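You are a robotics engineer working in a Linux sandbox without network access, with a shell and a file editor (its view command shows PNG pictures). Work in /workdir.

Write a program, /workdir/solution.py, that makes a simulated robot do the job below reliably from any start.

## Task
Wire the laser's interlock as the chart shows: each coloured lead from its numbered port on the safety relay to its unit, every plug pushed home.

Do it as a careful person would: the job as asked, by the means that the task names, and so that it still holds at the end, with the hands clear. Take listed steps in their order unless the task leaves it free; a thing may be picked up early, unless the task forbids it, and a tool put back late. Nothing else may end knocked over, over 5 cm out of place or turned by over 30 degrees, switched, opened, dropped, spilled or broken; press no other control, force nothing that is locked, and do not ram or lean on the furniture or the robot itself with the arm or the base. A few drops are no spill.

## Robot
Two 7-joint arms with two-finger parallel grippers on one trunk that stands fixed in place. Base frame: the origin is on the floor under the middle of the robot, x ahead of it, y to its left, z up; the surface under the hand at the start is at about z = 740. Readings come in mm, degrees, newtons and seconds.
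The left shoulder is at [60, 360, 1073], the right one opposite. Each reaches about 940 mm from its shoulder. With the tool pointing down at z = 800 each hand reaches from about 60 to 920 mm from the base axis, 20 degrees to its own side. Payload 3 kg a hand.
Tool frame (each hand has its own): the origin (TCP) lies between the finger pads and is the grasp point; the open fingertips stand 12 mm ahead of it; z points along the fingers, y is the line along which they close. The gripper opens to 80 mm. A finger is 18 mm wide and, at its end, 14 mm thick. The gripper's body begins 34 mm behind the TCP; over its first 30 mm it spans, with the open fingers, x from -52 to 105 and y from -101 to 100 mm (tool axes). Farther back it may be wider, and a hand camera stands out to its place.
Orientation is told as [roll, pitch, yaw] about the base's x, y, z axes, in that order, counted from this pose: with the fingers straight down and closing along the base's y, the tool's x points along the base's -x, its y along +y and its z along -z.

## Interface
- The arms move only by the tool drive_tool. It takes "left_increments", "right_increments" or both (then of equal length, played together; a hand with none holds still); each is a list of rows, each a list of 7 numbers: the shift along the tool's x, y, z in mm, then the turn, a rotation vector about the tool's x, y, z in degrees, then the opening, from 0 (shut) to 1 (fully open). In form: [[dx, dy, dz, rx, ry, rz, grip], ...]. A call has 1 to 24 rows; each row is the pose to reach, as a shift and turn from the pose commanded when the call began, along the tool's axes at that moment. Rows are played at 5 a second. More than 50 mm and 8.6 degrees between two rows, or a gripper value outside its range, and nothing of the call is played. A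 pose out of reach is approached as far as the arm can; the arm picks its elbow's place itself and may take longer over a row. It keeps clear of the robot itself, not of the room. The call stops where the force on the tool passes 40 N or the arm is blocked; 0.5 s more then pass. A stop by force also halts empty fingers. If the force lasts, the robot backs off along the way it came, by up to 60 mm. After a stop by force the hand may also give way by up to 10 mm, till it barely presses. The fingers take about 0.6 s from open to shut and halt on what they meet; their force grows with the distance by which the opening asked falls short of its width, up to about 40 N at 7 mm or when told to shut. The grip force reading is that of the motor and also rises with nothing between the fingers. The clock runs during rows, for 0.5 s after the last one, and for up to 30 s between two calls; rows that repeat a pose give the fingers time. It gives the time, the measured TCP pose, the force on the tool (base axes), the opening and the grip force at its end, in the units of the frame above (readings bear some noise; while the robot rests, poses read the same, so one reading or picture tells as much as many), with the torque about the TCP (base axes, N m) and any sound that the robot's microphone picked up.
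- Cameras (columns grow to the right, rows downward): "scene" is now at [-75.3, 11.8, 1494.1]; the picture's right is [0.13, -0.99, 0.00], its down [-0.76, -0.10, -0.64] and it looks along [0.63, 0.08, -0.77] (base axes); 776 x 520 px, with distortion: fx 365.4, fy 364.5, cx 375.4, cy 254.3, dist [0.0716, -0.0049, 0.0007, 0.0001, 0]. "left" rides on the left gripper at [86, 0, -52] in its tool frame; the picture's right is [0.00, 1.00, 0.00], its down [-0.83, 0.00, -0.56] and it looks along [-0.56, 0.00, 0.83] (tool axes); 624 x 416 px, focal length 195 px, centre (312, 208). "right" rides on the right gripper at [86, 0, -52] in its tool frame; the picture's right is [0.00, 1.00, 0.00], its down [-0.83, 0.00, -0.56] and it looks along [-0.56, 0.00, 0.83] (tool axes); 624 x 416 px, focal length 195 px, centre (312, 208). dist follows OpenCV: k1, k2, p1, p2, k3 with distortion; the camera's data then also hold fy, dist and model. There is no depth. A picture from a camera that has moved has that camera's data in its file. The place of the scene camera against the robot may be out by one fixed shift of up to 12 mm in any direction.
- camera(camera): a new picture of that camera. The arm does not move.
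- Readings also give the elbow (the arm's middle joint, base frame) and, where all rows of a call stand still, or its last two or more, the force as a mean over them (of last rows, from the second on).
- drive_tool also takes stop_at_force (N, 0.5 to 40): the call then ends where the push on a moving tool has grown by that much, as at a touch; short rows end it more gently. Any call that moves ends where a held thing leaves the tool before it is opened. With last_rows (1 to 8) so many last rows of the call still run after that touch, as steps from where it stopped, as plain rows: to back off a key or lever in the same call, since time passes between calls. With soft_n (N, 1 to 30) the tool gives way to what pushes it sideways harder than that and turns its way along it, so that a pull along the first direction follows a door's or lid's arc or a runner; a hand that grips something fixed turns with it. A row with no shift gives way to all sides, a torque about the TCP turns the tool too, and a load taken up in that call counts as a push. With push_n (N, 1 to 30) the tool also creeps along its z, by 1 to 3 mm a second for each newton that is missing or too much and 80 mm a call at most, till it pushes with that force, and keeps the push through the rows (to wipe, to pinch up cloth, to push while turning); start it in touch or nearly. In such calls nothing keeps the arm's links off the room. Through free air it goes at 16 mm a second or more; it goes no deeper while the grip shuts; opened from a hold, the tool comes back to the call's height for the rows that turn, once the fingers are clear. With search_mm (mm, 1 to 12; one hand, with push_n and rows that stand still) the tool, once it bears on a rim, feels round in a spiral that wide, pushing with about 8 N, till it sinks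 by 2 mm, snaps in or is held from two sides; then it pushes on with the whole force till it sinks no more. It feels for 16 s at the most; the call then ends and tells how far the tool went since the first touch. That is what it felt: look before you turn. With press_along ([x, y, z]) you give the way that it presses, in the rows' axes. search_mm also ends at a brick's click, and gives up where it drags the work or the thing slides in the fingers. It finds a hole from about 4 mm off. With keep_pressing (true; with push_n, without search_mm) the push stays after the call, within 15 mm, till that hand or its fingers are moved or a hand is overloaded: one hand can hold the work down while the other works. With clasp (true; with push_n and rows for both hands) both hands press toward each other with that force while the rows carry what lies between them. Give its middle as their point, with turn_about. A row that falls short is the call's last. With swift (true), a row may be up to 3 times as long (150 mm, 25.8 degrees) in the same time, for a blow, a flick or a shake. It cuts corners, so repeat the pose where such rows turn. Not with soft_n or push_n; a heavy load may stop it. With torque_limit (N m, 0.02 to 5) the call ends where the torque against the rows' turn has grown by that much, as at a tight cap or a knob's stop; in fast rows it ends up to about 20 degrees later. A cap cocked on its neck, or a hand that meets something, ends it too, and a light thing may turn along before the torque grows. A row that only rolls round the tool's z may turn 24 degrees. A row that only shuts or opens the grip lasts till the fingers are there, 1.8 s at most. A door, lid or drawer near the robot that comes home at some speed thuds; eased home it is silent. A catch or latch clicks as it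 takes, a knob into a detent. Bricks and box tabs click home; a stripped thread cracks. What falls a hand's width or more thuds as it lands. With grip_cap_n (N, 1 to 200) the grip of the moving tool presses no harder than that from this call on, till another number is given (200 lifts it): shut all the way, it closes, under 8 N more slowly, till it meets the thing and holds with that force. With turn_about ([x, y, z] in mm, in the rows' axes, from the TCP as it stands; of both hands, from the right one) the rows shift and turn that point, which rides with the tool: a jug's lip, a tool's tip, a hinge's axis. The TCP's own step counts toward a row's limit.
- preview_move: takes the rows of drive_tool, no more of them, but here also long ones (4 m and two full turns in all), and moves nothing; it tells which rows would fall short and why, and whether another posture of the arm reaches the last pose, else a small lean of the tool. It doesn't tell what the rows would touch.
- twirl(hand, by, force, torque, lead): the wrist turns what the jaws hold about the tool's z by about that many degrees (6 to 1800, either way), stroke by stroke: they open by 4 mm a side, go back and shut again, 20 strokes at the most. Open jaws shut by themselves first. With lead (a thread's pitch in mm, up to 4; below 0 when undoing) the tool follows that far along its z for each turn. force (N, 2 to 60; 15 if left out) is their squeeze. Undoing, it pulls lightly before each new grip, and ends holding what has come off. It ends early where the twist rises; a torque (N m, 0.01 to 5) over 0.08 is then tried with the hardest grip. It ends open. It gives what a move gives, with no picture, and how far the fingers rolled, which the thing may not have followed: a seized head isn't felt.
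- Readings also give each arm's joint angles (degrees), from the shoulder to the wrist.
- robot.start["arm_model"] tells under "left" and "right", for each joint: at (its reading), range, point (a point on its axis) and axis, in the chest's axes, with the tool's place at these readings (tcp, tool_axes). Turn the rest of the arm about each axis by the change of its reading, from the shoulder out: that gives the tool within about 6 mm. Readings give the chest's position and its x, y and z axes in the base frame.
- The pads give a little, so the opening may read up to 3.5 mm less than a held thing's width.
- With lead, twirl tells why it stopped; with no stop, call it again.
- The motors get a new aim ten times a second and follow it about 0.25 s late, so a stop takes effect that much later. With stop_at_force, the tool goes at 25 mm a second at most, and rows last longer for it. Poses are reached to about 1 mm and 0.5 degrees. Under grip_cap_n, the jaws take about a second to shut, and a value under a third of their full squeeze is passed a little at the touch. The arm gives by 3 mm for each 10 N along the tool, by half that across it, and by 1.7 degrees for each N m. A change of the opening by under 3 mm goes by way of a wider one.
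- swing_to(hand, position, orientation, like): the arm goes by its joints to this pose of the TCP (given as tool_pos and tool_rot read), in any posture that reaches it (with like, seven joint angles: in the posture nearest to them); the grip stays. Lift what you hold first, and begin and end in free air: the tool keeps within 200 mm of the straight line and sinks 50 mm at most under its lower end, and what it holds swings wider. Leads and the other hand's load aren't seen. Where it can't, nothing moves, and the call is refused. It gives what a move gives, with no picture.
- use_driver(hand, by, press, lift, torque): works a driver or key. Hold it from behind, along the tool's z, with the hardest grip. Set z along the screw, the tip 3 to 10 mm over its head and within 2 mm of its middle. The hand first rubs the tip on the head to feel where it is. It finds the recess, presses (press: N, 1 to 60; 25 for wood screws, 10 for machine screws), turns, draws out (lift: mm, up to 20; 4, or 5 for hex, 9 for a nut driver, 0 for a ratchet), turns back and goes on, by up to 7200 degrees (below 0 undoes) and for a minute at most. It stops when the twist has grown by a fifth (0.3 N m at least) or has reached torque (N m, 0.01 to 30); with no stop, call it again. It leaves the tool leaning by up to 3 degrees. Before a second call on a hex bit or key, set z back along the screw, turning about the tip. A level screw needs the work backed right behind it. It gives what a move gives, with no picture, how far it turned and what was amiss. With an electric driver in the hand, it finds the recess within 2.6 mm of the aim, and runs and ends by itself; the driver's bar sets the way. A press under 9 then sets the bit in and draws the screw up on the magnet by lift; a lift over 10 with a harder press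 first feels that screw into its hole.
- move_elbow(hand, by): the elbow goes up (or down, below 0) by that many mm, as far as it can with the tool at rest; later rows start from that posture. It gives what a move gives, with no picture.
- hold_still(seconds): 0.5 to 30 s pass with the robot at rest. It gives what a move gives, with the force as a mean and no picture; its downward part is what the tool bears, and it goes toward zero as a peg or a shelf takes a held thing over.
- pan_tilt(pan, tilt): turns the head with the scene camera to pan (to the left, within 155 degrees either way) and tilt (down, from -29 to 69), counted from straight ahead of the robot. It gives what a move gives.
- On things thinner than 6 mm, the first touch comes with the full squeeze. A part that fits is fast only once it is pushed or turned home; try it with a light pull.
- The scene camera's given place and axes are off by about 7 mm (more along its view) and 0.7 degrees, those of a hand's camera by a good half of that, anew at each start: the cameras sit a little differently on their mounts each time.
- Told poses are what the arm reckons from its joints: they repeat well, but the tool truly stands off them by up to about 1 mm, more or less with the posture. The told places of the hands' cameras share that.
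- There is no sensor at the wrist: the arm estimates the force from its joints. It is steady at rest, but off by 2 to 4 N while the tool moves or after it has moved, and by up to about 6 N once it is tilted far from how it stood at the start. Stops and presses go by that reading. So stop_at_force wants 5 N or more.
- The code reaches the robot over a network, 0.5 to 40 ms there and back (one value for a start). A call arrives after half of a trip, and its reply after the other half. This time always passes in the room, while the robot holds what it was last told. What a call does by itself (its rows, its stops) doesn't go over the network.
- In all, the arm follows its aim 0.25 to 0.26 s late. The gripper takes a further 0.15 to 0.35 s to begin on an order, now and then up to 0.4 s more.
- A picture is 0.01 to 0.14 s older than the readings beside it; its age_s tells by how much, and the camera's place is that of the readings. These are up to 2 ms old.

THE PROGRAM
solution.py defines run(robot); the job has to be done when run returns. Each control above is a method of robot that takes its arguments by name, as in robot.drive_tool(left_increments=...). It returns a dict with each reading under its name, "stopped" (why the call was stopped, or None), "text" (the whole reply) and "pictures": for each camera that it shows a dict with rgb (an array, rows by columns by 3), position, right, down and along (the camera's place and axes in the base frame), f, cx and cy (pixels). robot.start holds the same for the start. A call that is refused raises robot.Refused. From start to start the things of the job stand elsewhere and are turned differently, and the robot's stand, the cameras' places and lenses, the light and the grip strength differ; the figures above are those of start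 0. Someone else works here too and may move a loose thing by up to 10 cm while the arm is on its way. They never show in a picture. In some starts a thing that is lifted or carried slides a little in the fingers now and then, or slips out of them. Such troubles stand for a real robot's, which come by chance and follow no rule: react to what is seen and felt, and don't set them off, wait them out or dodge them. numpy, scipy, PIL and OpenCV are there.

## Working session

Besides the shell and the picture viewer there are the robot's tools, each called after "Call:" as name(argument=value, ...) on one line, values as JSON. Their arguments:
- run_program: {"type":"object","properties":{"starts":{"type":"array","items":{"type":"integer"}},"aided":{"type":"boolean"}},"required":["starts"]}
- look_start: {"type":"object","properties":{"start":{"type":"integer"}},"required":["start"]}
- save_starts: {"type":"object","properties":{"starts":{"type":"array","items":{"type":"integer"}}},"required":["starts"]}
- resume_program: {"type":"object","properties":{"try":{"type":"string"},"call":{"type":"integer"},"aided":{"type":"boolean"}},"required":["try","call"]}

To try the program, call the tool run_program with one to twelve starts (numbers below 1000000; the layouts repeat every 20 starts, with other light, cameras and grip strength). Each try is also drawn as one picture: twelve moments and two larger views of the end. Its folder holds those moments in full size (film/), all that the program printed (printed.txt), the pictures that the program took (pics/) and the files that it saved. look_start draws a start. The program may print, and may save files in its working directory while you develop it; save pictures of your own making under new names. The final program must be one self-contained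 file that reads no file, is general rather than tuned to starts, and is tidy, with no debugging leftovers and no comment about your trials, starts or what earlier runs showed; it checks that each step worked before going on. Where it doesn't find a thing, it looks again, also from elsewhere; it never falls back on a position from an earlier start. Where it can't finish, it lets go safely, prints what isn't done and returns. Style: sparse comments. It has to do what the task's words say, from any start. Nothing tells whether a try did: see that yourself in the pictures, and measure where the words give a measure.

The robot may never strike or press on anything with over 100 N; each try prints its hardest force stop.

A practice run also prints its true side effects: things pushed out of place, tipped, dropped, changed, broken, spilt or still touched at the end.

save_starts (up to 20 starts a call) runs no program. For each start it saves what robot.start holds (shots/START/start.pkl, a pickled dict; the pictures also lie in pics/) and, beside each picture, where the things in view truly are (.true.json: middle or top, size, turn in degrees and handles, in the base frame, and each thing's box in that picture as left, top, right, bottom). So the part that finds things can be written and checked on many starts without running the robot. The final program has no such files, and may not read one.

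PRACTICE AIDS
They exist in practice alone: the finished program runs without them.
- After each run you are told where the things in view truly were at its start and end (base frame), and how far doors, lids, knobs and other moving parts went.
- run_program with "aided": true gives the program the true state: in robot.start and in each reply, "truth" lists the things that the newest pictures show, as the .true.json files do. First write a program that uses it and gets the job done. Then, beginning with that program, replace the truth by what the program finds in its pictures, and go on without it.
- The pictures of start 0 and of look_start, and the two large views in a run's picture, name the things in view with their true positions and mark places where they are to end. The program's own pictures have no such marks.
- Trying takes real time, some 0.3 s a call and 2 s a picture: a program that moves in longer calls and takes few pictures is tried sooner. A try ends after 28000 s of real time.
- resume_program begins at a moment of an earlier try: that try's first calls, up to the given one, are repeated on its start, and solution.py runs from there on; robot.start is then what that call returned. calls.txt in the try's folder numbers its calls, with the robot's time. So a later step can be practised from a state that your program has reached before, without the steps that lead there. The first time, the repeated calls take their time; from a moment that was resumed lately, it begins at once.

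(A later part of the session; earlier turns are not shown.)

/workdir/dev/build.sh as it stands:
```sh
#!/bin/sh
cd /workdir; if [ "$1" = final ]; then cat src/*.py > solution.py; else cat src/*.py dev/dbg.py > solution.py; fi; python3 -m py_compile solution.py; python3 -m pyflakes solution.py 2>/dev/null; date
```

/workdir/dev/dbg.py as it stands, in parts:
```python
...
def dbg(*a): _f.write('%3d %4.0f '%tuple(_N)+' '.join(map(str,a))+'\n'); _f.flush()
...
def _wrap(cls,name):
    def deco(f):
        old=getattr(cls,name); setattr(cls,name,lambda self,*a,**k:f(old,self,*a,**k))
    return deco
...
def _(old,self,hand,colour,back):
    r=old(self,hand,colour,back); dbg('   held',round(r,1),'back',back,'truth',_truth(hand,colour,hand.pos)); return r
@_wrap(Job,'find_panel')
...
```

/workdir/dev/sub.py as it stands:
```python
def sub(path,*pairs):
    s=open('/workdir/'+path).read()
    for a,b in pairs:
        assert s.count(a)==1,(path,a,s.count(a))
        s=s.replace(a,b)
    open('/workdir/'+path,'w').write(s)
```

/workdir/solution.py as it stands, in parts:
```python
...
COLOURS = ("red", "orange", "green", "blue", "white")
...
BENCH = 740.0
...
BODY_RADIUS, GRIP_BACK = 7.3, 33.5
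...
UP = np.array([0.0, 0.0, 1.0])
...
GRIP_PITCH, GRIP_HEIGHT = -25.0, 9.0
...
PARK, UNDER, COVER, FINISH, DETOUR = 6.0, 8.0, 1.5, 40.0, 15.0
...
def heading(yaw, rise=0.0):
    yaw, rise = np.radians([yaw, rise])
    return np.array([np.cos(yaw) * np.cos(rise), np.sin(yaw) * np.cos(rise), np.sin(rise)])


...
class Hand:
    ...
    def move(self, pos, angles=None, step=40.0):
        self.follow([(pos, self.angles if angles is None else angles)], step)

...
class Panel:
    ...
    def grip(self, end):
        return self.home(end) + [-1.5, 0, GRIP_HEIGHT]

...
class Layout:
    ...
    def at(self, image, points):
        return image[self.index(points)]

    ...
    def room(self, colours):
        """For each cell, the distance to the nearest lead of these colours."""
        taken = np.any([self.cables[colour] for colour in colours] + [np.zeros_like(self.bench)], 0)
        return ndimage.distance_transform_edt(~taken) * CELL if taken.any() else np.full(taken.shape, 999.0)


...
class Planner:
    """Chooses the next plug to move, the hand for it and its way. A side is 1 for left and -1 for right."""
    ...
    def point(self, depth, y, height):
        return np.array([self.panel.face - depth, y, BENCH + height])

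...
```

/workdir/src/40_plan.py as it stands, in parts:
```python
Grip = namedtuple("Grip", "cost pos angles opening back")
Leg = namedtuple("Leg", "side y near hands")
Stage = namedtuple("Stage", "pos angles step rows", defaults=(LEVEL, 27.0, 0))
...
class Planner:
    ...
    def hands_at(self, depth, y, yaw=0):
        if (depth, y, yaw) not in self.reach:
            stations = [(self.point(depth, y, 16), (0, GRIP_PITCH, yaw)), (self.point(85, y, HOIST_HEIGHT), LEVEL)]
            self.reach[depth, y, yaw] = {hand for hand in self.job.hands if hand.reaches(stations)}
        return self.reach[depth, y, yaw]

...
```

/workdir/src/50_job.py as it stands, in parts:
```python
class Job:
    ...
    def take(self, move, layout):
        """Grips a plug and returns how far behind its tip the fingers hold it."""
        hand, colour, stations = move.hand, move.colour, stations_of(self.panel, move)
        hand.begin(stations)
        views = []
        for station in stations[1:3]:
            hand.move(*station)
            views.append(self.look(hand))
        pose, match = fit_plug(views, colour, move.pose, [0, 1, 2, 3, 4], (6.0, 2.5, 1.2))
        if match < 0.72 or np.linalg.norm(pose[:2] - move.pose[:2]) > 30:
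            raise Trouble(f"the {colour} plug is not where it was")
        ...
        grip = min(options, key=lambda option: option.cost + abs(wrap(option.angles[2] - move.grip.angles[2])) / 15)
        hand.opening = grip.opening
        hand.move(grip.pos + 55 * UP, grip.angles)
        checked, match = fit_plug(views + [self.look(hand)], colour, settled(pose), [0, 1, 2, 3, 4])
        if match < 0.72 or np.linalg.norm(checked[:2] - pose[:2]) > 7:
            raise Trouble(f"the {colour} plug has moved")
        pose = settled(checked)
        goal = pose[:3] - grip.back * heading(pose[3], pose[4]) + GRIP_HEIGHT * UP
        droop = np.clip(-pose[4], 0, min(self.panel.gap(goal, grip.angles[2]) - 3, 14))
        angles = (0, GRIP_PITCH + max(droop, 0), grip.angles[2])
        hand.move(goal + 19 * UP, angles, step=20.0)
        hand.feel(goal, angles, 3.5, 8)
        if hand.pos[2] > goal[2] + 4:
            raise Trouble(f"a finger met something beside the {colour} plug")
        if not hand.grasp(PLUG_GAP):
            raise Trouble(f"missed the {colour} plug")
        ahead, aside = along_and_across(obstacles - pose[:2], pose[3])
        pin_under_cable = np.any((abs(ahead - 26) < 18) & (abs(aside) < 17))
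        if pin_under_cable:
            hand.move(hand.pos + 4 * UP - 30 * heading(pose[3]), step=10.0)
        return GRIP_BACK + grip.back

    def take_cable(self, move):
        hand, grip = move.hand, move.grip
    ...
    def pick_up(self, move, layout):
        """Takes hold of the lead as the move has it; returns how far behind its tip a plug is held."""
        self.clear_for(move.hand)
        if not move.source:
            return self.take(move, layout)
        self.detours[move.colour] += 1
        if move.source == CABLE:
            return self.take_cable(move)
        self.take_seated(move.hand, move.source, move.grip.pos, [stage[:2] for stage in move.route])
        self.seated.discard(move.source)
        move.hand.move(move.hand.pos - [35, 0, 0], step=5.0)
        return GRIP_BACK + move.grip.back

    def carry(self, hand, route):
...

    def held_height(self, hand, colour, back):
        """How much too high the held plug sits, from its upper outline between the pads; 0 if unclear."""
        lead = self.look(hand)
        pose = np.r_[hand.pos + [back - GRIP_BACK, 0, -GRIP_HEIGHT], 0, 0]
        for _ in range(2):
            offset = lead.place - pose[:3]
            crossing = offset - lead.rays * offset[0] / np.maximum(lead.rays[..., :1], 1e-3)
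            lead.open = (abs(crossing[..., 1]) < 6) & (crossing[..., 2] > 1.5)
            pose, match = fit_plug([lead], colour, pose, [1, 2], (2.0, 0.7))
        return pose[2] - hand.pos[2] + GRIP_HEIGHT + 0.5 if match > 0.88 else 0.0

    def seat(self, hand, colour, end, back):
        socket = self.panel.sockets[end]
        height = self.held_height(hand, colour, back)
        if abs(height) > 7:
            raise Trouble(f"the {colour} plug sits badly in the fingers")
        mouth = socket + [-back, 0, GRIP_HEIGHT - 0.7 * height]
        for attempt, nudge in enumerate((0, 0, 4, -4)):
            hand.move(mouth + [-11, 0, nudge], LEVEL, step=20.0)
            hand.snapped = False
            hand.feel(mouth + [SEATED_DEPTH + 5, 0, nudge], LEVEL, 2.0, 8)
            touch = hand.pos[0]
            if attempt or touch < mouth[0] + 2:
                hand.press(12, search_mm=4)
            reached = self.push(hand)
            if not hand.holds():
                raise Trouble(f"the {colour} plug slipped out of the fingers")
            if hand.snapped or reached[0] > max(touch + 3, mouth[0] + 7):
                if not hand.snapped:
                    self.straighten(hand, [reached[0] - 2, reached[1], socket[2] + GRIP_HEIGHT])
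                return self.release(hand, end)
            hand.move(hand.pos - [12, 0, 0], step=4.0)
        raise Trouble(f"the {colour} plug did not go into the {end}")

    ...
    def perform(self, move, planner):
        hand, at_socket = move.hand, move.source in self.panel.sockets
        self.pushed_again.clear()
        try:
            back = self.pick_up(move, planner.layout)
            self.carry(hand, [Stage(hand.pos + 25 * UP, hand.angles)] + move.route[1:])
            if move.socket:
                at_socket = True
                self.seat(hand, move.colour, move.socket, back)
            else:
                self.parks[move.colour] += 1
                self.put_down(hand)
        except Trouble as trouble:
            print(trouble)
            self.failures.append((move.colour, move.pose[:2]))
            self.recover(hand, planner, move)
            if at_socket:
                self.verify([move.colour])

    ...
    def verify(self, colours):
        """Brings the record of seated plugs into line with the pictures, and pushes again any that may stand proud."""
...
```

```bash
cd /workdir; cp solution.py dev/solution_024.py; python3 - <<'E'
import sys; sys.path.insert(0,'dev')
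from sub import sub
sub('src/50_job.py',("""        droop = np.clip(-pose[4], 0, min(self.panel.gap(goal, grip.angles[2]) - 3, 14))
        angles = (0, GRIP_PITCH + max(droop, 0), grip.angles[2])
""","""        # The hand tips with the plug, as far as the bench behind it and the boxes ahead of it allow.
        raised, gap = pose[2] - BENCH - BODY_RADIUS, self.panel.gap(goal, grip.angles[2])
        angles = (0, GRIP_PITCH - np.clip(pose[4], -np.clip(gap - 3, 0, 14), min(raised / 2, 12)), grip.angles[2])
"""))
E
cat > dev/resume.py <<'E'

@_wrap(Job,'find_panel')
def _(old,self):
    old(self); self.verify(COLOURS)
E
cat src/*.py dev/dbg.py dev/resume.py > solution.py; python3 -m py_compile solution.py; sed -n 108,122p runs/022_start43/dbg.txt | cut -c1-160; sed -n 383,396p runs/022_start43/calls.txt | tr '\n' ';'
```

```text
361  556    swing right [ 500. -367.  980.] max x 505 (ends 500 500) min z 979
367  561    close [ -26.9 -462.3    7.3] [20.9  0. ] best 0.0 [  0.  -25.   20.9] 26.0 1.5 truth [(array([ 0.9,  0.6, -0.3]), 21.0, 90)]
372  566    play r {'stop_at_force': 8} [ -28.2 -463.9   15.9] F [0.4 0.2 2.6] gap 26.1 []
373  568    play r {} [ -28.3 -463.4   16.1] F [1.2 0.  1.5] gap 13.7 []
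379  584    held 0.0 back 35.0 truth (array([ 3.3, -1.2, -8.7]), -1.0, 90)
381  588    play r {'stop_at_force': 8} [-27.5 -36.5  48.3] F [ 0.2 -0.4  0. ] gap 13.6 ["stopped in row 13 (right hand): the force on the tool changed by as mu
382  590    play r {'push_n': 22} [-22.7 -36.6  48.5] F [-22.1  -5.3   4.2] gap 13.7 ['heard: snap']
383  592    play r {'push_n': 5} [-22.8 -36.7  48.4] F [-5.5  0.1  1.2] gap 13.6 []
384  594    play r {} [-22.8 -36.7  48.4] F [2.2 0.4 0.1] gap 23.6 []
394  606 SEE {'white': [(-127, 32, -3)]} {} parks 0
394  606 MOVE left white [-127.2   32.6    7.3] -3 -> unit of port 4   grip 16.2 cpu 0.2
397  616    swing left [500.  128.5 980. ] max x 500 (ends 500 499) min z 887
403  622    close [-129.1   41.5   19.9] [6.2 7.9] best 19.0 [  0.  -25.   36.2] 39.5 1.5 truth [(array([-0.2, -1. ,  0.1]), 7.0, 101)]
408  629    play l {'stop_at_force': 8} [-130.6   41.7   28.3] F [-2.1 -0.1  0.1] gap 39.9 []
409  630    play l {} [-130.6   41.6   28.3] F [-3.1 -0.5  0.1] gap 13.3 []
383 592.1 s drive_tool;384 594.0 s drive_tool;385 595.7 s drive_tool;386 597.1 s drive_tool;387 599.2 s drive_tool;388 600.3 s drive_tool;389 601.3 s hold_still;390 601.3 s camera;391 603.3 s drive_tool;392 605.1 s drive_tool;393 606.2 s hold_still;394 606.2 s camera;395 610.5 s drive_tool;396 612.4 s drive_tool;
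```

Call:
resume_program(try="024_start103", call=392, aided=true)

```text
start 103: the program ran to its end; ended at 798 s after 110 calls; force stops 0; side effects: none; picture: runs/025_start103/film.png
truly, at the start (base frame, mm): green lead middle [524.0, -115.0, 743.0]; green plug middle [637.0, -55.0, 747.0], turned -90.0 degrees; green plug middle [637.0, -175.0, 747.0], turned -90.0 degrees; red lead middle [489.0, 181.0, 743.0]; red plug middle [587.0, 264.0, 747.0], turned -78.0 degrees; red plug middle [613.0, 147.0, 747.0], turned -78.0 degrees; orange lead middle [430.0, 325.0, 743.0]; orange plug middle [558.0, 331.0, 747.0], turned -115.0 degrees; orange plug middle [507.0, 222.0, 747.0], turned -115.0 degrees; white lead middle [546.0, -349.0, 743.0]; white plug middle [630.0, -252.0, 747.0], turned -69.0 degrees; white plug middle [673.0, -364.0, 747.0], turned -69.0 degrees; blue lead middle [534.0, 29.0, 743.0]; blue plug middle [640.0, 102.0, 747.0], turned -83.0 degrees; blue plug middle [654.0, -17.0, 747.0], turned -83.0 degrees
truly, at the end (base frame, mm): green lead middle [584.0, 47.0, 758.0]; green plug middle [679.0, 169.0, 780.0], turned -90.0 degrees; green plug middle [679.0, -75.0, 780.0], turned -90.0 degrees; red lead middle [521.0, 342.0, 751.0]; red plug middle [679.0, 360.0, 780.0], turned -90.0 degrees; red plug middle [537.0, 213.0, 747.0], turned -135.0 degrees; orange lead middle [533.0, 26.0, 751.0]; orange plug middle [679.0, 95.0, 780.0], turned -90.0 degrees; orange plug middle [552.0, -139.0, 747.0], turned -152.0 degrees; white lead middle [517.0, 63.0, 754.0]; white plug middle [536.0, 172.0, 747.0], turned -55.0 degrees; white plug middle [679.0, 58.0, 779.0], turned -90.0 degrees; blue lead middle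 [527.0, 0.0, 753.0]; blue plug middle [679.0, 21.0, 780.0], turned -90.0 degrees; blue plug middle [562.0, -119.0, 748.0], turned -126.0 degrees
the sockets were not found
the sockets were not found
the sockets were not found
the sockets were not found
Not done: no lead is wired.
```

```bash
cd /workdir; cat > dev/oncable.py <<'E'

def _landing(self, colour, depth, land_y, side):
    plug = self.point(depth + 83, land_y + 28 * side, 0) + np.arange(-35, 36, 7)[:, None] * heading(30 * side)
    wired = [c for c in COLOURS if not self.open[c]]
    if not wired: return _old_landing(self, colour, depth, land_y, side)
    if not hasattr(self,'_w'): self._w=self.layout.room(wired); self._l=self.layout.room([c for c in COLOURS if self.open[c] and c!=colour])
    w=self.layout.at(self._w,plug); l=np.minimum(self.layout.at(self.layout.room([]) if False else self._l,plug),self.layout.at(self.layout.edge_room,plug))
    return min(w[7:9].min(),40)/8+max(45-l.min(),0)/12
_old_landing=Planner.landing_cost; Planner.landing_cost=_landing
E
cat src/*.py dev/dbg.py dev/oncable.py > solution.py; python3 -m py_compile solution.py
```

```text
(no output)
```

Call:
run_program(starts=[103,43,47,7,9,11,16,19], aided=true)

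```text
start 103: the program ran to its end; ended at 764 s after 465 calls; force stops 0; side effects: none; picture: runs/026_start103/film.png
truly, at the start (base frame, mm): green lead middle [524.0, -115.0, 743.0]; green plug middle [637.0, -55.0, 747.0], turned -90.0 degrees; green plug middle [637.0, -175.0, 747.0], turned -90.0 degrees; red lead middle [489.0, 181.0, 743.0]; red plug middle [587.0, 264.0, 747.0], turned -78.0 degrees; red plug middle [613.0, 147.0, 747.0], turned -78.0 degrees; orange lead middle [430.0, 325.0, 743.0]; orange plug middle [558.0, 331.0, 747.0], turned -115.0 degrees; orange plug middle [507.0, 222.0, 747.0], turned -115.0 degrees; white lead middle [546.0, -349.0, 743.0]; white plug middle [630.0, -252.0, 747.0], turned -69.0 degrees; white plug middle [673.0, -364.0, 747.0], turned -69.0 degrees; blue lead middle [534.0, 29.0, 743.0]; blue plug middle [640.0, 102.0, 747.0], turned -83.0 degrees; blue plug middle [654.0, -17.0, 747.0], turned -83.0 degrees
truly, at the end (base frame, mm): green lead middle [584.0, 47.0, 757.0]; green plug middle [679.0, 169.0, 780.0], turned -90.0 degrees; green plug middle [679.0, -75.0, 780.0], turned -90.0 degrees; red lead middle [581.0, 247.0, 758.0]; red plug middle [679.0, 360.0, 780.0], turned -90.0 degrees; red plug middle [679.0, 132.0, 780.0], turned -90.0 degrees; orange lead middle [588.0, -36.0, 761.0]; orange plug middle [679.0, 95.0, 780.0], turned -89.0 degrees; orange plug middle [679.0, -169.0, 780.0], turned -91.0 degrees; white lead middle [576.0, 159.0, 760.0]; white plug middle [679.0, 265.0, 780.0], turned -90.0 degrees; white plug middle [679.0, 58.0, 780.0], turned -90.0 degrees; blue lead middle [594.0, -122.0, 766.0]; blue plug middle [679.0, 21.0, 779.0],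 turned -90.0 degrees; blue plug middle [679.0, -264.0, 780.0], turned -91.0 degrees
the red plug has moved
All leads are wired as the chart shows.

start 43: the program ran to its end; ended at 729 s after 453 calls; force stops 0; side effects: none; picture: runs/026_start43/film.png
truly, at the start (base frame, mm): green lead middle [524.0, -115.0, 743.0]; green plug middle [637.0, -55.0, 747.0], turned -90.0 degrees; green plug middle [637.0, -175.0, 747.0], turned -90.0 degrees; red lead middle [489.0, 181.0, 743.0]; red plug middle [587.0, 264.0, 747.0], turned -78.0 degrees; red plug middle [613.0, 147.0, 747.0], turned -78.0 degrees; orange lead middle [430.0, 325.0, 743.0]; orange plug middle [558.0, 331.0, 747.0], turned -115.0 degrees; orange plug middle [507.0, 222.0, 747.0], turned -115.0 degrees; white lead middle [546.0, -349.0, 743.0]; white plug middle [630.0, -252.0, 747.0], turned -69.0 degrees; white plug middle [673.0, -364.0, 747.0], turned -69.0 degrees; blue lead middle [534.0, 29.0, 743.0]; blue plug middle [640.0, 102.0, 747.0], turned -83.0 degrees; blue plug middle [654.0, -17.0, 747.0], turned -83.0 degrees; wiring chart middle [940.0, 85.0, 873.0], turned -79.0 degrees
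truly, at the end (base frame, mm): green lead middle [584.0, 46.0, 757.0]; green plug middle [679.0, 169.0, 780.0], turned -89.0 degrees; green plug middle [679.0, -75.0, 780.0], turned -90.0 degrees; red lead middle [581.0, 245.0, 759.0]; red plug middle [679.0, 360.0, 780.0], turned -90.0 degrees; red plug middle [679.0, 132.0, 780.0], turned -90.0 degrees; orange lead middle [588.0, -37.0, 759.0]; orange plug middle [679.0, 95.0, 779.0], turned -90.0 degrees; orange plug middle [679.0, -169.0, 779.0], turned -91.0 degrees; white lead middle [576.0, 161.0, 760.0]; white plug middle [679.0, 265.0, 780.0], turned -90.0 degrees; white plug middle [679.0, 58.0, 780.0], turned -90.0 degrees; blue lead middle [594.0, -121.0, 766.0]; blue plug middle [679.0, 21.0, 780.0], turned -90.0 degrees; blue plug middle [679.0, -264.0, 780.0], turned -91.0 degrees
All leads are wired as the chart shows.

start 47: the program ran to its end; ended at 764 s after 474 calls; force stops 0; side effects: none; picture: runs/026_start47/film.png
truly, at the start (base frame, mm): green lead middle [599.0, -100.0, 745.0]; green plug middle [692.0, -15.0, 747.0], turned -75.0 degrees; green plug middle [725.0, -130.0, 747.0], turned -77.0 degrees; red lead middle [567.0, 225.0, 743.0]; red plug middle [654.0, 321.0, 747.0], turned -73.0 degrees; red plug middle [692.0, 205.0, 747.0], turned -69.0 degrees; orange lead middle [515.0, 352.0, 742.0]; orange plug middle [649.0, 386.0, 747.0], turned -102.0 degrees; orange plug middle [593.0, 245.0, 748.0], turned -117.0 degrees; white lead middle [595.0, -146.0, 743.0]; white plug middle [695.0, -67.0, 747.0], turned -79.0 degrees; white plug middle [718.0, -185.0, 747.0], turned -79.0 degrees; blue lead middle [600.0, 79.0, 743.0]; blue plug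 middle [708.0, 148.0, 747.0], turned -85.0 degrees; blue plug middle [718.0, 28.0, 747.0], turned -85.0 degrees
truly, at the end (base frame, mm): green lead middle [683.0, 95.0, 759.0]; green plug middle [779.0, 219.0, 780.0], turned -89.0 degrees; green plug middle [779.0, -24.0, 779.0], turned -90.0 degrees; red lead middle [681.0, 296.0, 759.0]; red plug middle [779.0, 410.0, 780.0], turned -90.0 degrees; red plug middle [779.0, 182.0, 780.0], turned -90.0 degrees; orange lead middle [688.0, 14.0, 761.0]; orange plug middle [779.0, 145.0, 780.0], turned -90.0 degrees; orange plug middle [779.0, -120.0, 779.0], turned -91.0 degrees; white lead middle [677.0, 212.0, 758.0]; white plug middle [779.0, 315.0, 780.0], turned -90.0 degrees; white plug middle [779.0, 108.0, 780.0], turned -90.0 degrees; blue lead middle [698.0, -72.0, 758.0]; blue plug middle [779.0, 71.0, 780.0], turned -90.0 degrees; blue plug middle [780.0, -215.0, 780.0], turned -90.0 degrees
All leads are wired as the chart shows.

start 7: the program ran to its end; ended at 720 s after 461 calls; force stops 0; side effects: none; picture: runs/026_start7/film.png
truly, at the start (base frame, mm): green lead middle [599.0, -100.0, 745.0]; green plug middle [692.0, -15.0, 747.0], turned -75.0 degrees; green plug middle [725.0, -130.0, 747.0], turned -77.0 degrees; red lead middle [567.0, 225.0, 743.0]; red plug middle [654.0, 321.0, 747.0], turned -73.0 degrees; red plug middle [692.0, 205.0, 747.0], turned -69.0 degrees; orange lead middle [515.0, 352.0, 742.0]; orange plug middle [649.0, 386.0, 747.0], turned -102.0 degrees; orange plug middle [593.0, 245.0, 748.0], turned -117.0 degrees; white lead middle [595.0, -146.0, 743.0]; white plug middle [695.0, -67.0, 747.0], turned -79.0 degrees; white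 plug middle [718.0, -185.0, 747.0], turned -79.0 degrees; blue lead middle [600.0, 79.0, 743.0]; blue plug middle [708.0, 148.0, 747.0], turned -85.0 degrees; blue plug middle [718.0, 28.0, 747.0], turned -85.0 degrees
truly, at the end (base frame, mm): green lead middle [683.0, 97.0, 760.0]; green plug middle [779.0, 219.0, 780.0], turned -89.0 degrees; green plug middle [779.0, -25.0, 780.0], turned -90.0 degrees; red lead middle [681.0, 295.0, 758.0]; red plug middle [779.0, 410.0, 780.0], turned -90.0 degrees; red plug middle [779.0, 182.0, 780.0], turned -90.0 degrees; orange lead middle [689.0, 14.0, 759.0]; orange plug middle [779.0, 145.0, 780.0], turned -90.0 degrees; orange plug middle [780.0, -120.0, 780.0], turned -90.0 degrees; white lead middle [677.0, 211.0, 757.0]; white plug middle [779.0, 315.0, 779.0], turned -90.0 degrees; white plug middle [779.0, 108.0, 780.0], turned -90.0 degrees; blue lead middle [698.0, -72.0, 758.0]; blue plug middle [779.0, 71.0, 780.0], turned -90.0 degrees; blue plug middle [780.0, -215.0, 780.0], turned -90.0 degrees
All leads are wired as the chart shows.

start 9: the program ran to its end; ended at 669 s after 429 calls; force stops 0; side effects: none; picture: runs/026_start9/film.png
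truly, at the start (base frame, mm): green lead middle [505.0, -135.0, 743.0]; green plug middle [614.0, -86.0, 747.0], turned -98.0 degrees; green plug middle [621.0, -195.0, 747.0], turned -90.0 degrees; red lead middle [539.0, 147.0, 743.0]; red plug middle [665.0, 185.0, 747.0], turned -101.0 degrees; red plug middle [636.0, 67.0, 747.0], turned -99.0 degrees; orange lead middle [544.0, 156.0, 745.0]; orange plug middle [625.0, 247.0, 747.0], turned -73.0 degrees; orange plug middle [677.0, 138.0, 747.0], turned -73.0 degrees; white lead middle [493.0, -305.0, 743.0]; white plug middle [606.0, -247.0, 747.0], turned -91.0 degrees; white plug middle [605.0, -367.0, 747.0], turned -91.0 degrees; blue lead middle [567.0, -114.0, 744.0]; blue plug middle [655.0, -20.0, 747.0], turned -71.0 degrees; blue plug middle [694.0, -134.0, 747.0], turned -71.0 degrees
truly, at the end (base frame, mm): green lead middle [634.0, -52.0, 757.0]; green plug middle [729.0, 69.0, 780.0], turned -90.0 degrees; green plug middle [730.0, -175.0, 780.0], turned -90.0 degrees; red lead middle [630.0, 145.0, 760.0]; red plug middle [729.0, 260.0, 780.0], turned -90.0 degrees; red plug middle [729.0, 32.0, 780.0], turned -90.0 degrees; orange lead middle [638.0, -136.0, 760.0]; orange plug middle [729.0, -5.0, 779.0], turned -89.0 degrees; orange plug middle [730.0, -270.0, 780.0], turned -90.0 degrees; white lead middle [626.0, 60.0, 760.0]; white plug middle [729.0, 165.0, 780.0], turned -89.0 degrees; white plug middle [729.0, -42.0, 779.0], turned -91.0 degrees; blue lead middle [645.0, -221.0, 765.0]; blue plug middle [729.0, -79.0, 780.0], turned -90.0 degrees; blue plug middle [730.0, -365.0, 780.0], turned -90.0 degrees
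All leads are wired as the chart shows.

start 11: the program ran to its end; ended at 762 s after 490 calls; force stops 0; side effects: none; picture: runs/026_start11/film.png
truly, at the start (base frame, mm): green lead middle [424.0, -22.0, 742.0]; green plug middle [542.0, 30.0, 747.0], turned -93.0 degrees; green plug middle [531.0, -92.0, 748.0], turned -95.0 degrees; red lead middle [475.0, 161.0, 743.0]; red plug middle [587.0, 223.0, 747.0], turned -89.0 degrees; red plug middle [590.0, 103.0, 747.0], turned -89.0 degrees; orange lead middle [443.0, 316.0, 743.0]; orange plug middle [544.0, 396.0, 747.0], turned -79.0 degrees; orange plug middle [566.0, 278.0, 747.0], turned -79.0 degrees; white lead middle [487.0, -328.0, 743.0]; white plug middle [599.0, -267.0, 747.0], turned -90.0 degrees; white plug middle [600.0, -387.0, 747.0], turned -90.0 degrees; blue lead middle [525.0, -45.0, 743.0]; blue plug middle [632.0, 27.0, 747.0], turned -83.0 degrees; blue plug middle [644.0, -93.0, 747.0], turned -84.0 degrees
truly, at the end (base frame, mm): green lead middle [584.0, -3.0, 759.0]; green plug middle [679.0, 119.0, 780.0], turned -90.0 degrees; green plug middle [680.0, -125.0, 780.0], turned -90.0 degrees; red lead middle [581.0, 195.0, 759.0]; red plug middle [679.0, 310.0, 780.0], turned -90.0 degrees; red plug middle [679.0, 82.0, 780.0], turned -90.0 degrees; orange lead middle [589.0, -86.0, 760.0]; orange plug middle [679.0, 45.0, 780.0], turned -90.0 degrees; orange plug middle [680.0, -220.0, 780.0], turned -90.0 degrees; white lead middle [577.0, 111.0, 758.0]; white plug middle [679.0, 215.0, 780.0], turned -90.0 degrees; white plug middle [679.0, 8.0, 780.0], turned -90.0 degrees; blue lead middle [595.0, -171.0, 763.0]; blue plug middle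 [679.0, -29.0, 780.0], turned -90.0 degrees; blue plug middle [680.0, -314.0, 780.0], turned -91.0 degrees
no room for the fingers at the green plug
All leads are wired as the chart shows.

start 16: the program ran to its end; ended at 629 s after 404 calls; force stops 0; side effects: none; picture: runs/026_start16/film.png
truly, at the start (base frame, mm): green lead middle [519.0, -24.0, 742.0]; green plug middle [627.0, 46.0, 747.0], turned -85.0 degrees; green plug middle [637.0, -74.0, 747.0], turned -85.0 degrees; red lead middle [584.0, 220.0, 744.0]; red plug middle [698.0, 279.0, 747.0], turned -90.0 degrees; red plug middle [696.0, 158.0, 747.0], turned -91.0 degrees; orange lead middle [551.0, 409.0, 743.0]; orange plug middle [674.0, 445.0, 747.0], turned -102.0 degrees; orange plug middle [650.0, 327.0, 747.0], turned -102.0 degrees; white lead middle [615.0, -184.0, 743.0]; white plug middle [732.0, -132.0, 747.0], turned -94.0 degrees; white plug middle [724.0, -252.0, 747.0], turned -94.0 degrees; blue lead middle [622.0, 136.0, 743.0]; blue plug middle [729.0, 207.0, 747.0], turned -84.0 degrees; blue plug middle [741.0, 88.0, 747.0], turned -84.0 degrees
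truly, at the end (base frame, mm): green lead middle [684.0, 47.0, 759.0]; green plug middle [779.0, 169.0, 780.0], turned -90.0 degrees; green plug middle [779.0, -75.0, 780.0], turned -90.0 degrees; red lead middle [681.0, 244.0, 759.0]; red plug middle [779.0, 360.0, 780.0], turned -90.0 degrees; red plug middle [779.0, 132.0, 780.0], turned -90.0 degrees; orange lead middle [688.0, -35.0, 761.0]; orange plug middle [779.0, 95.0, 780.0], turned -90.0 degrees; orange plug middle [779.0, -169.0, 780.0], turned -92.0 degrees; white lead middle [677.0, 161.0, 758.0]; white plug middle [779.0, 265.0, 780.0], turned -90.0 degrees; white plug middle [779.0, 58.0, 780.0], turned -90.0 degrees; blue lead middle [695.0, -121.0, 764.0]; blue plug middle [779.0, 21.0, 780.0], turned -90.0 degrees; blue plug middle [779.0, -265.0, 779.0], turned -90.0 degrees
All leads are wired as the chart shows.

start 19: the program ran to its end; ended at 695 s after 438 calls; force stops 0; side effects: none; picture: runs/026_start19/film.png
truly, at the start (base frame, mm): green lead middle [447.0, -49.0, 743.0]; green plug middle [562.0, 8.0, 747.0], turned -92.0 degrees; green plug middle [558.0, -112.0, 747.0], turned -92.0 degrees; red lead middle [431.0, 94.0, 745.0]; red plug middle [496.0, 205.0, 747.0], turned -55.0 degrees; red plug middle [556.0, 110.0, 747.0], turned -57.0 degrees; orange lead middle [368.0, 475.0, 742.0]; orange plug middle [496.0, 466.0, 747.0], turned -122.0 degrees; orange plug middle [433.0, 364.0, 747.0], turned -122.0 degrees; white lead middle [419.0, -204.0, 743.0]; white plug middle [547.0, -204.0, 747.0], turned -118.0 degrees; white plug middle [491.0, -310.0, 747.0], turned -118.0 degrees; blue lead middle [446.0, 135.0, 744.0]; blue plug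 middle [567.0, 173.0, 747.0], turned -100.0 degrees; blue plug middle [547.0, 55.0, 748.0], turned -103.0 degrees
truly, at the end (base frame, mm): green lead middle [534.0, 96.0, 759.0]; green plug middle [629.0, 219.0, 780.0], turned -89.0 degrees; green plug middle [629.0, -25.0, 780.0], turned -90.0 degrees; red lead middle [531.0, 297.0, 757.0]; red plug middle [629.0, 410.0, 780.0], turned -90.0 degrees; red plug middle [629.0, 182.0, 780.0], turned -90.0 degrees; orange lead middle [539.0, 13.0, 759.0]; orange plug middle [629.0, 145.0, 780.0], turned -90.0 degrees; orange plug middle [629.0, -120.0, 780.0], turned -90.0 degrees; white lead middle [527.0, 210.0, 759.0]; white plug middle [629.0, 315.0, 780.0], turned -90.0 degrees; white plug middle [629.0, 108.0, 780.0], turned -90.0 degrees; blue lead middle [547.0, -72.0, 759.0]; blue plug middle [629.0, 71.0, 780.0], turned -89.0 degrees; blue plug middle [629.0, -215.0, 780.0], turned -90.0 degrees
All leads are wired as the chart shows.
```

```bash
cd /workdir; dev/build.sh final; md5sum solution.py; diff dev/solution_024.py solution.py; python3 dev/lint.py; python3 dev/seatstat.py 026; for r in 026_start103 026_start11; do echo == $r; grep -n -B4 -A6 '!! ' runs/$r/dbg.txt | grep -v "swing\|OFF" | head -12 | cut -c1-210; done
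```

```text
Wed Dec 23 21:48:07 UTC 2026
ba8d499fc10a0c8cd62a72e9b83bfe04  solution.py
1251,1252c1251,1253
<         droop = np.clip(-pose[4], 0, min(self.panel.gap(goal, grip.angles[2]) - 3, 14))
<         angles = (0, GRIP_PITCH + max(droop, 0), grip.angles[2])
---
>         # The hand tips with the plug, as far as the bench behind it and the boxes ahead of it allow.
>         raised, gap = pose[2] - BENCH - BODY_RADIUS, self.panel.gap(goal, grip.angles[2])
>         angles = (0, GRIP_PITCH - np.clip(pose[4], -np.clip(gap - 3, 0, 14), min(raised / 2, 12)), grip.angles[2])
unused globals ['run']
unused attrs set()
80
026_start103 186 orange z 11.6 rise -2.7 88 held -1.2 ('8.4, -0.2, -9.5', 86) f P! p o
026_start103 378 white z 7.3 rise 0.0 90 held -0.2 ('0.9, -0.3, -9.9', 94) f P p o
026_start103 416 white z 14.9 rise -6.2 84 held 0.0 ('6.6, 0.4, -13.4', 87) f S P p f P! p o All leads are wired as the chart shows
026_start11/ 373 orange z 11.9 rise -1.9 89 held -0.1 ('7.7, 0.3, -9.5', 88) f P! p o
026_start43/ 187 orange z 10.1 rise 1.5 94 held 3.9 ('13.9, -1.2, -5.8', 93) f P! p o
026_start43/ 258 blue z 10.9 rise 0.6 92 held 1.1 ('8.9, -0.9, -8.1', 92) f P! p o
026_start43/ 399 white z 16.8 rise -3.3 87 held 0.0 ('6.1, -0.1, -15.', 86) f S P p f S P p f P p o All leads are wired as the chart shows
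026_start47/ 347 green z 7.3 rise 0.0 88 held 1.1 ('0.6, -0.9, -7.3', 88) f P p o
026_start47/ 418 orange z 10.7 rise -9.7 None held 0.8 ('15.6, 0.3, -9.2', 92) f P p f P p f P! p o All leads are wired as the chart shows
026_start7/d 349 orange z 7.3 rise 0.0 87 held 1.1 ('1.6, 0.2, -8.3', 87) f P p o
026_start9/d 315 white z 15.0 rise 0.3 92 held 0.0 ('6.2, -0.1, -12.8', 87) f P! p o
== 026_start103
60-209  336    play l {} [ -27.8 -264.    51.5] F [-0.8 -0.4  0.3] gap 24.4 []
61-219  350 SEE {'red': [(-112, 167, 11), (-89, 51, 16)], 'white': [(-69, -349, 20), (-26, -461, 21)], 'blue': [(-93, 513, -13), (-153, 389, -27)]} {} parks 0
62-219  350 MOVE left red [-89.4  51.9   7.3] 16 -> port 2   grip 1.9 cpu 0.3
63-227  363    close [-86.   49.6   7.3] [11.3  7.4] best 2.5 [  0.  -25.   21.3] 30.5 9.0 truth [(array([-1.3,  1. , -0.3]), 13.0, 90)]
64:230  366 !! the red plug has moved
65-240  377 SEE {'red': [(-112, 167, 11), (-88, 51, 16)], 'white': [(-69, -349, 21), (-25, -461, 21)], 'blue': [(-153, 388, -27), (-93, 512, -14)]} {} parks 0
66-240  377 MOVE left blue [-93.3 513.    7.3] -14 -> port 5 hoist -173 at 50  grip 0.5 cpu 0.3
68-249  392    close [-93.2 513.1   7.3] [-12.8   0. ] best 0.0 [  0.  -25.  -12.8] 26.0 1.5 truth [(array([-1.1,  0.7,  0.7]), -12.0, 88)]
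69-254  398    play l {'stop_at_force': 8} [-95.  513.3  16.5] F [ 0.2 -0.8  2.3] gap 26.4 []
70-255  400    play l {} [-95.  513.4  16.4] F [-0.8 -1.   0.7] gap 13.8 []
--
137-445  733    play l {'push_n': 5} [-20.  169.3  52.6] F [-3.9  0.5 -1.7] gap 13.0 []
== 026_start11
30-116  166 SEE {'green': [(-158, -14, -3), (-169, -136, -5)], 'orange': [(-155, 349, 10), (-134, 232, 11)], 'white': [(-100, -432, 0), (-100, -312, 0)], 'blue': [(-56, -138, 5), (-68, -18, 7)]} {'blue': {'gree
31-116  166 MOVE left green [-158.4  -14.1    7.3] -4 -> [-95. 593.  45.] hoist 492 at 50  grip 2.6 cpu 0.7
33-124  179    close [-157.9  -14.7    7.3] [-3.7  0. ] best 26.2 [  0.  -25.   -3.7] 26.0 1.5 truth [(array([-0.7, -0.1, -0.3]), -3.0, 90)]
34:124  179 !! no room for the fingers at the green plug
35-134  190 SEE {'green': [(-158, -13, -3), (-168, -136, -5)], 'orange': [(-155, 349, 10), (-133, 232, 11)], 'white': [(-100, -312, 0), (-99, -432, 0)], 'blue': [(-68, -18, 7), (-56, -138, 5)]} {'blue': {'green
36-134  190 MOVE right white [ -99.8 -432.6    7.3] 0 -> port 4 hoist 63 at 85  grip 0.0 cpu 0.9
38-143  208    close [-100.2 -432.6    7.3] [0.5 0. ] best 0.0 [  0.  -25.    0.5] 26.0 1.5 truth [(array([-0.4,  0.6, -0.3]), 0.0, 90)]
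39-148  214    play r {'stop_at_force': 8} [-101.7 -433.3   16.9] F [-1.1 -1.2 -2. ] gap 26.0 []
40-149  216    play r {} [-101.7 -433.3   16.7] F [-1.6 -0.3 -2.2] gap 13.6 []
--
142-468  727    play r {} [ -31.  -358.9   49.3] F [-2.1  1.1 -2.2] gap 23.9 []
145-488  757 INSPECT {'u2': -0.2, 'p2': -0.3, 'p3': -0.6, 'u3': -0.1, 'p1': -0.3, 'u1': 0.2, 'p5': -0.4, 'u5': -0.2, 'u4': -0.6, 'p4': -0.7}
```

```bash
cd /workdir; for a in "026_start103 416" "026_start43 399" "026_start9 315"; do set -- $a; echo == $1; grep -A22 "^$2 .*MOVE" runs/$1/dbg.txt | grep -v "swing\|OFF\|SEE" | cut -c1-175; done; cat dev/pics.py
```

```text
== 026_start103
416  662 MOVE left white [-124.8   89.8    7.3] 23 -> unit of port 4   grip 20.0 cpu 0.2
425  675    close [-128.3   93.8   14.9] [19.4 -6.2] best 22.0 [  0.  -25.  -10.6] 39.5 9.0 truth [(array([-0.8,  0.1, -0.9]), 21.0, 84)]
430  681    play l {'stop_at_force': 8} [-130.4   93.5   24.2] F [-0.8 -1.   0.7] gap 30.8 []
431  682    play l {} [-130.4   93.4   24.3] F [-1.1 -0.8  0.6] gap 13.3 []
434  686    held 0.0 back 35.0 truth (array([  6.6,   0.4, -13.4]), 1.0, 87)
436  689    play l {'stop_at_force': 8} [-41.1 170.   47.8] F [-1.2 -0.2  0.1] gap 13.3 ["stopped in row 6 (left hand): the force on the tool changed by as much as was asked; 
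437  706    play l {'push_n': 12, 'search_mm': 4} [-38.  170.9  50.8] F [-9.3  3.2  0.1] gap 13.0 ['the left tool went since the first touch: [2.7, 0.9, 2.1]']
438  708    play l {'push_n': 22} [-35.8 170.5  50.6] F [-18.7   1.5  -0.9] gap 13.0 []
439  710    play l {'push_n': 5} [-35.8 169.7  51. ] F [-6.5  1.1 -1.5] gap 13.0 []
442  714    play l {'stop_at_force': 8} [-36.3 170.2  47.7] F [-2.3 -0.7  0.5] gap 13.0 ["stopped in row 8 (left hand): the force on the tool changed by as much as was asked; 
443  729    play l {'push_n': 12, 'search_mm': 4} [-25.3 169.2  53.1] F [-0.9 -0.2  0.1] gap 13.0 ['the left tool went since the first touch: [10.6, -1.1, 5.3]', 'stopped in r
444  731    play l {'push_n': 22} [-19.9 169.3  52.6] F [-19.5   0.9   2.3] gap 13.0 ['heard: snap']
445  733    play l {'push_n': 5} [-20.  169.3  52.6] F [-3.9  0.5 -1.7] gap 13.0 []
446  734    play l {} [-18.7 168.6  52.7] F [ 0.1 -1.4 -0.2] gap 24.1 []
463  759 INSPECT {'u2': -0.2, 'p2': 0.1, 'p3': -0.1, 'u3': 0.0, 'p1': -0.1, 'u1': 0.1, 'p5': 0.2, 'u5': -0.2, 'u4': -0.7, 'p4': -0.7}
465  764 !! All leads are wired as the chart shows.
465  764 END 10 MB 237
== 026_start43
399  606 MOVE left white [-124.5   83.     7.3] 19 -> unit of port 4   grip 19.6 cpu 0.1
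407  616    close [-128.7   87.8   16.8] [17.6 -3.3] best 22.4 [  0.  -25.  -12.4] 39.5 9.0 truth [(array([ 1.7, -0.2, -1.8]), 18.0, 87)]
412  622    play l {'stop_at_force': 8} [-130.    87.7   26. ] F [-2.6  0.4  0. ] gap 25.1 []
413  623    play l {} [-130.    87.7   26.1] F [-2.6  1.4 -0.7] gap 13.2 []
416  627    held 0.0 back 35.0 truth (array([  6.1,  -0.1, -15. ]), 5.0, 86)
418  630    play l {'stop_at_force': 8} [-39.3 170.6  47.4] F [-3.  -1.   0.2] gap 13.1 ["stopped in row 7 (left hand): the force on the tool changed by as much as was asked; 
419  647    play l {'push_n': 12, 'search_mm': 4} [-38.5 170.2  48.6] F [-9.2  2.8 -2.4] gap 12.9 ['the left tool went since the first touch: [0.7, -0.1, 1.1]']
420  649    play l {'push_n': 22} [-38.3 170.   48.7] F [-22.5   2.   -1.2] gap 12.9 []
421  651    play l {'push_n': 5} [-38.3 170.3  50. ] F [-4.9  0.3 -2.5] gap 12.9 []
424  655    play l {'stop_at_force': 8} [-38.3 170.2  47.5] F [-2.2  0.5 -1.5] gap 12.9 ["stopped in row 8 (left hand): the force on the tool changed by as much as was asked; 
425  672    play l {'push_n': 12, 'search_mm': 4} [-38.  169.   47.8] F [-9.8  3.   0.5] gap 12.9 ['the left tool went since the first touch: [0.4, -1.2, 0.6]']
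426  674    play l {'push_n': 22} [-37.5 168.5  46.6] F [-22.6   3.3   1.1] gap 12.9 []
427  676    play l {'push_n': 5} [-37.8 168.2  47.6] F [-4.3  1.9 -1.1] gap 12.9 []
430  680    play l {'stop_at_force': 8} [-31.1 170.   52.4] F [-1.  -0.1 -1.2] gap 12.9 ["stopped in row 11 (left hand): the force on the tool changed by as much as was asked;
431  697    play l {'push_n': 12, 'search_mm': 4} [-24.  170.9  55.7] F [-2.1  1.  -3.1] gap 12.9 ['the left tool went since the first touch: [6.8, 1.1, 3.4]', 'heard: snap', 
432  699    play l {'push_n': 22} [-22.4 170.4  54.3] F [-23.6  -0.8   2. ] gap 12.9 []
433  701    play l {'push_n': 5} [-22.5 170.5  54.2] F [-2.8 -2.7 -2.6] gap 12.9 []
434  703    play l {} [-21.  170.9  55.7] F [-0.7  0.  -0.9] gap 23.9 []
451  725 INSPECT {'u2': 0.1, 'p2': 0.2, 'p3': -0.5, 'u3': 0.5, 'p1': -0.4, 'u1': 0.0, 'p5': -0.6, 'u5': -0.0, 'u4': -1.2, 'p4': -0.9}
453  729 !! All leads are wired as the chart shows.
453  729 END 10 MB 235
== 026_start9
315  478 MOVE right white [-137.5   92.9    7.3] 25 -> unit of port 4   grip 20.1 cpu 0.2
323  492    close [-140.2   97.1   15. ] [26.7  0.3] best 22.2 [  0.  -25.   56.7] 39.5 5.0 truth [(array([-0.6, -1. , -0. ]), 27.0, 92)]
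328  498    play r {'stop_at_force': 8} [-144.6   95.4   24.2] F [-1.4  0.6  0.9] gap 40.0 []
329  500    play r {} [-144.5   95.3   24.3] F [-1.7  0.2  0.3] gap 13.6 []
332  505    held 0.0 back 38.5 truth (array([  6.2,  -0.1, -12.8]), 0.0, 87)
334  508    play r {'stop_at_force': 8} [-40.2 170.3  49.4] F [-1.6  2.7 -0.7] gap 13.6 ["stopped in row 8 (right hand): the force on the tool changed by as much as was asked;
335  517    play r {'push_n': 12, 'search_mm': 4} [-30.3 168.8  53.2] F [-2.6  2.2 -1.1] gap 13.0 ['the right tool went since the first touch: [9.8, -1.7, 3.8]', 'stopped in r
336  519    play r {'push_n': 22} [-25.1 170.1  52. ] F [-23.7  -5.9   0.7] gap 13.3 ['heard: snap']
337  520    play r {'push_n': 5} [-25.4 169.5  52.4] F [-3.2  4.7 -3.9] gap 13.0 []
338  522    play r {} [-24.3 168.6  53.3] F [-1.6  2.1 -0.7] gap 24.2 []
348  536 MOVE left blue [-136.8  443.5    7.3] 20 -> port 5 hoist -153 at 85  grip 0.0 cpu 0.1
356  547    close [-136.9  443.4    7.3] [20.5  0. ] best 0.0 [  0.  -25.   20.5] 26.0 1.5 truth [(array([-0.2, -0.7, -0.3]), 20.0, 90)]
361  552    play l {'stop_at_force': 8} [-138.2  443.    16.4] F [-0.5  1.4  1.5] gap 26.0 []
362  554    play l {} [-138.2  443.1   16.9] F [-0.4  0.6  2. ] gap 13.6 []
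368  570    held 0.0 back 35.0 truth (array([ 1.1, -0.2, -9.4]), 0.0, 91)
370  574    play l {'stop_at_force': 8} [-26.8 -74.4  49.1] F [0.2 1.  1.1] gap 13.6 ["stopped in row 12 (left hand): the force on the tool changed by as much as was asked; th
371  576    play l {'push_n': 22} [-20.3 -74.6  49.5] F [-20.8   6.3   3.2] gap 13.6 ['heard: snap']
372  578    play l {'push_n': 5} [-20.4 -74.5  49.3] F [-7.3  2.3  2.6] gap 13.6 []
373  580    play l {} [-20.5 -74.5  49.3] F [-0.8  0.9  0.6] gap 23.6 []
exec(open('/workdir/dev/off.py').read())
log,P=load_run(sys.argv[1]); out=[]
for n in sys.argv[2:]:
    l=min(log,key=lambda l:abs(l['n']-int(n))); im=np.clip(cv2.imread(l['file'])*1.3,0,255).astype(np.uint8); cv2.putText(im,f"{l['n']} {l['tag']} {l['side']}",(5,18),0,0.55,(0,255,255),2); out.append(im)
out+=[out[0]*0]*(len(out)%2 if len(out)>1 else 0); cv2.imwrite('/workdir/tmp/a.png',np.vstack([np.hstack(out[i:i+2]) for i in range(0,len(out),2)]))
```

```bash
cd /workdir; python3 - <<'E'
import sys; sys.path.insert(0,'dev')
from sub import sub
sub('src/50_job.py',
("""        angles = (0, GRIP_PITCH - np.clip(pose[4], -np.clip(gap - 3, 0, 14), min(raised / 2, 12)), grip.angles[2])
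""","""        tilt = np.clip(pose[4], -np.clip(gap - 3, 0, 14), min(raised / 2, 12))
        angles = (0, GRIP_PITCH - tilt, grip.angles[2])
"""),
("""        \"\"\"Grips a plug and returns how far behind its tip the fingers hold it.\"\"\"
""","""        \"\"\"Grips a loose plug; returns how far behind its tip it is held, and by what angle it rises in the fingers.\"\"\"
"""),
("""        return GRIP_BACK + grip.back

""","""        return Hold(GRIP_BACK + grip.back, pose[4] - tilt)

"""),
("""move has it; returns how far behind its tip a plug is held.\"\"\"""","""move has it; returns how a plug is held.\"\"\""""),
("        return GRIP_BACK + move.grip.back\n","        return Hold(GRIP_BACK + move.grip.back, 0.0)\n"),
("def held_height(self, hand, colour, back):","def held_height(self, hand, colour, hold):"),
("pose = np.r_[hand.pos + [back - GRIP_BACK, 0, -GRIP_HEIGHT], 0, 0]","pose = np.r_[hand.pos + [hold.back - GRIP_BACK, 0, -GRIP_HEIGHT], 0, hold.rise]"),
("def seat(self, hand, colour, end, back):","def seat(self, hand, colour, end, hold):"),
("self.held_height(hand, colour, back)","self.held_height(hand, colour, hold)"),
("        mouth = socket + [-back, 0, GRIP_HEIGHT - 0.7 * height]\n",
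 "        tip = hold.back * heading(0, hold.rise) + height * UP\n        mouth = socket + [-tip[0], 0, GRIP_HEIGHT - 0.7 * tip[2]]\n"),
("            back = self.pick_up(move, planner.layout)","            hold = self.pick_up(move, planner.layout)"),
("self.seat(hand, move.colour, move.socket, back)","self.seat(hand, move.colour, move.socket, hold)"))
sub('src/40_plan.py',("""Leg = namedtuple(""","""Hold = namedtuple("Hold", "back rise")
Leg = namedtuple("""))
sub('dev/dbg.py',("dbg('   held',round(r,1),'back',back,","dbg('   held',round(r,1),'back',back.back,'left %.1f'%back.rise,"))
E
cat > dev/tipup.py <<'E'

_second=Planner.second_moves
def _sm(self,colour,pose):
    yield from _second(self,colour,pose)
    wired=[c for c in COLOURS if not self.open[c]]
    if not wired or self.job.parks[colour]>=1+getattr(self.job,'_base',{}).get(colour,0): return
    seated,goal=sorted(self.job.ends[colour],key=self.open[colour].count); anchor=self.panel.sockets[seated][1]
    w=self.layout.room(wired); l=self.layout.room([c for c in COLOURS if self.open[c] and c!=colour]); out=[]
    for depth in range(120,200,3):
        for y in anchor+np.arange(-220,221,10):
            p=self.point(depth,y,0)
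            if not 110<np.hypot(depth-25,y-anchor)<235 or self.layout.at(l,p)<45 or not self.hands_at(depth,y)&self.servers[goal]: continue
            if self.layout.at(w,p+[AHEAD,0,0])>0 or self.layout.at(w,p+[AHEAD+4,0,0])>0: continue
            side=min(self.layout.at(w,p+[dx,dy,0]) for dx in(-15,0,5) for dy in(-18,0,18))
            if side>3: out.append((-side,depth,y))
    for s,depth,y in sorted(out)[:10]: yield -FINISH-15+s/10,y,[Stage(self.point(depth,y,45))],None
Planner.second_moves=_sm
AHEAD=18
@_wrap(Job,'release')
def _(old,self,hand,end):
    old(self,hand,end); self._base=dict(self.parks)
E
dev/build.sh final; python3 dev/lint.py; awk 'length>120' solution.py; cp solution.py dev/solution_tidy.py
cat src/*.py dev/dbg.py dev/tipup.py > solution.py; python3 -m py_compile solution.py
```

```text
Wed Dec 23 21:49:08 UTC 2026
unused globals ['run']
unused attrs set()
```

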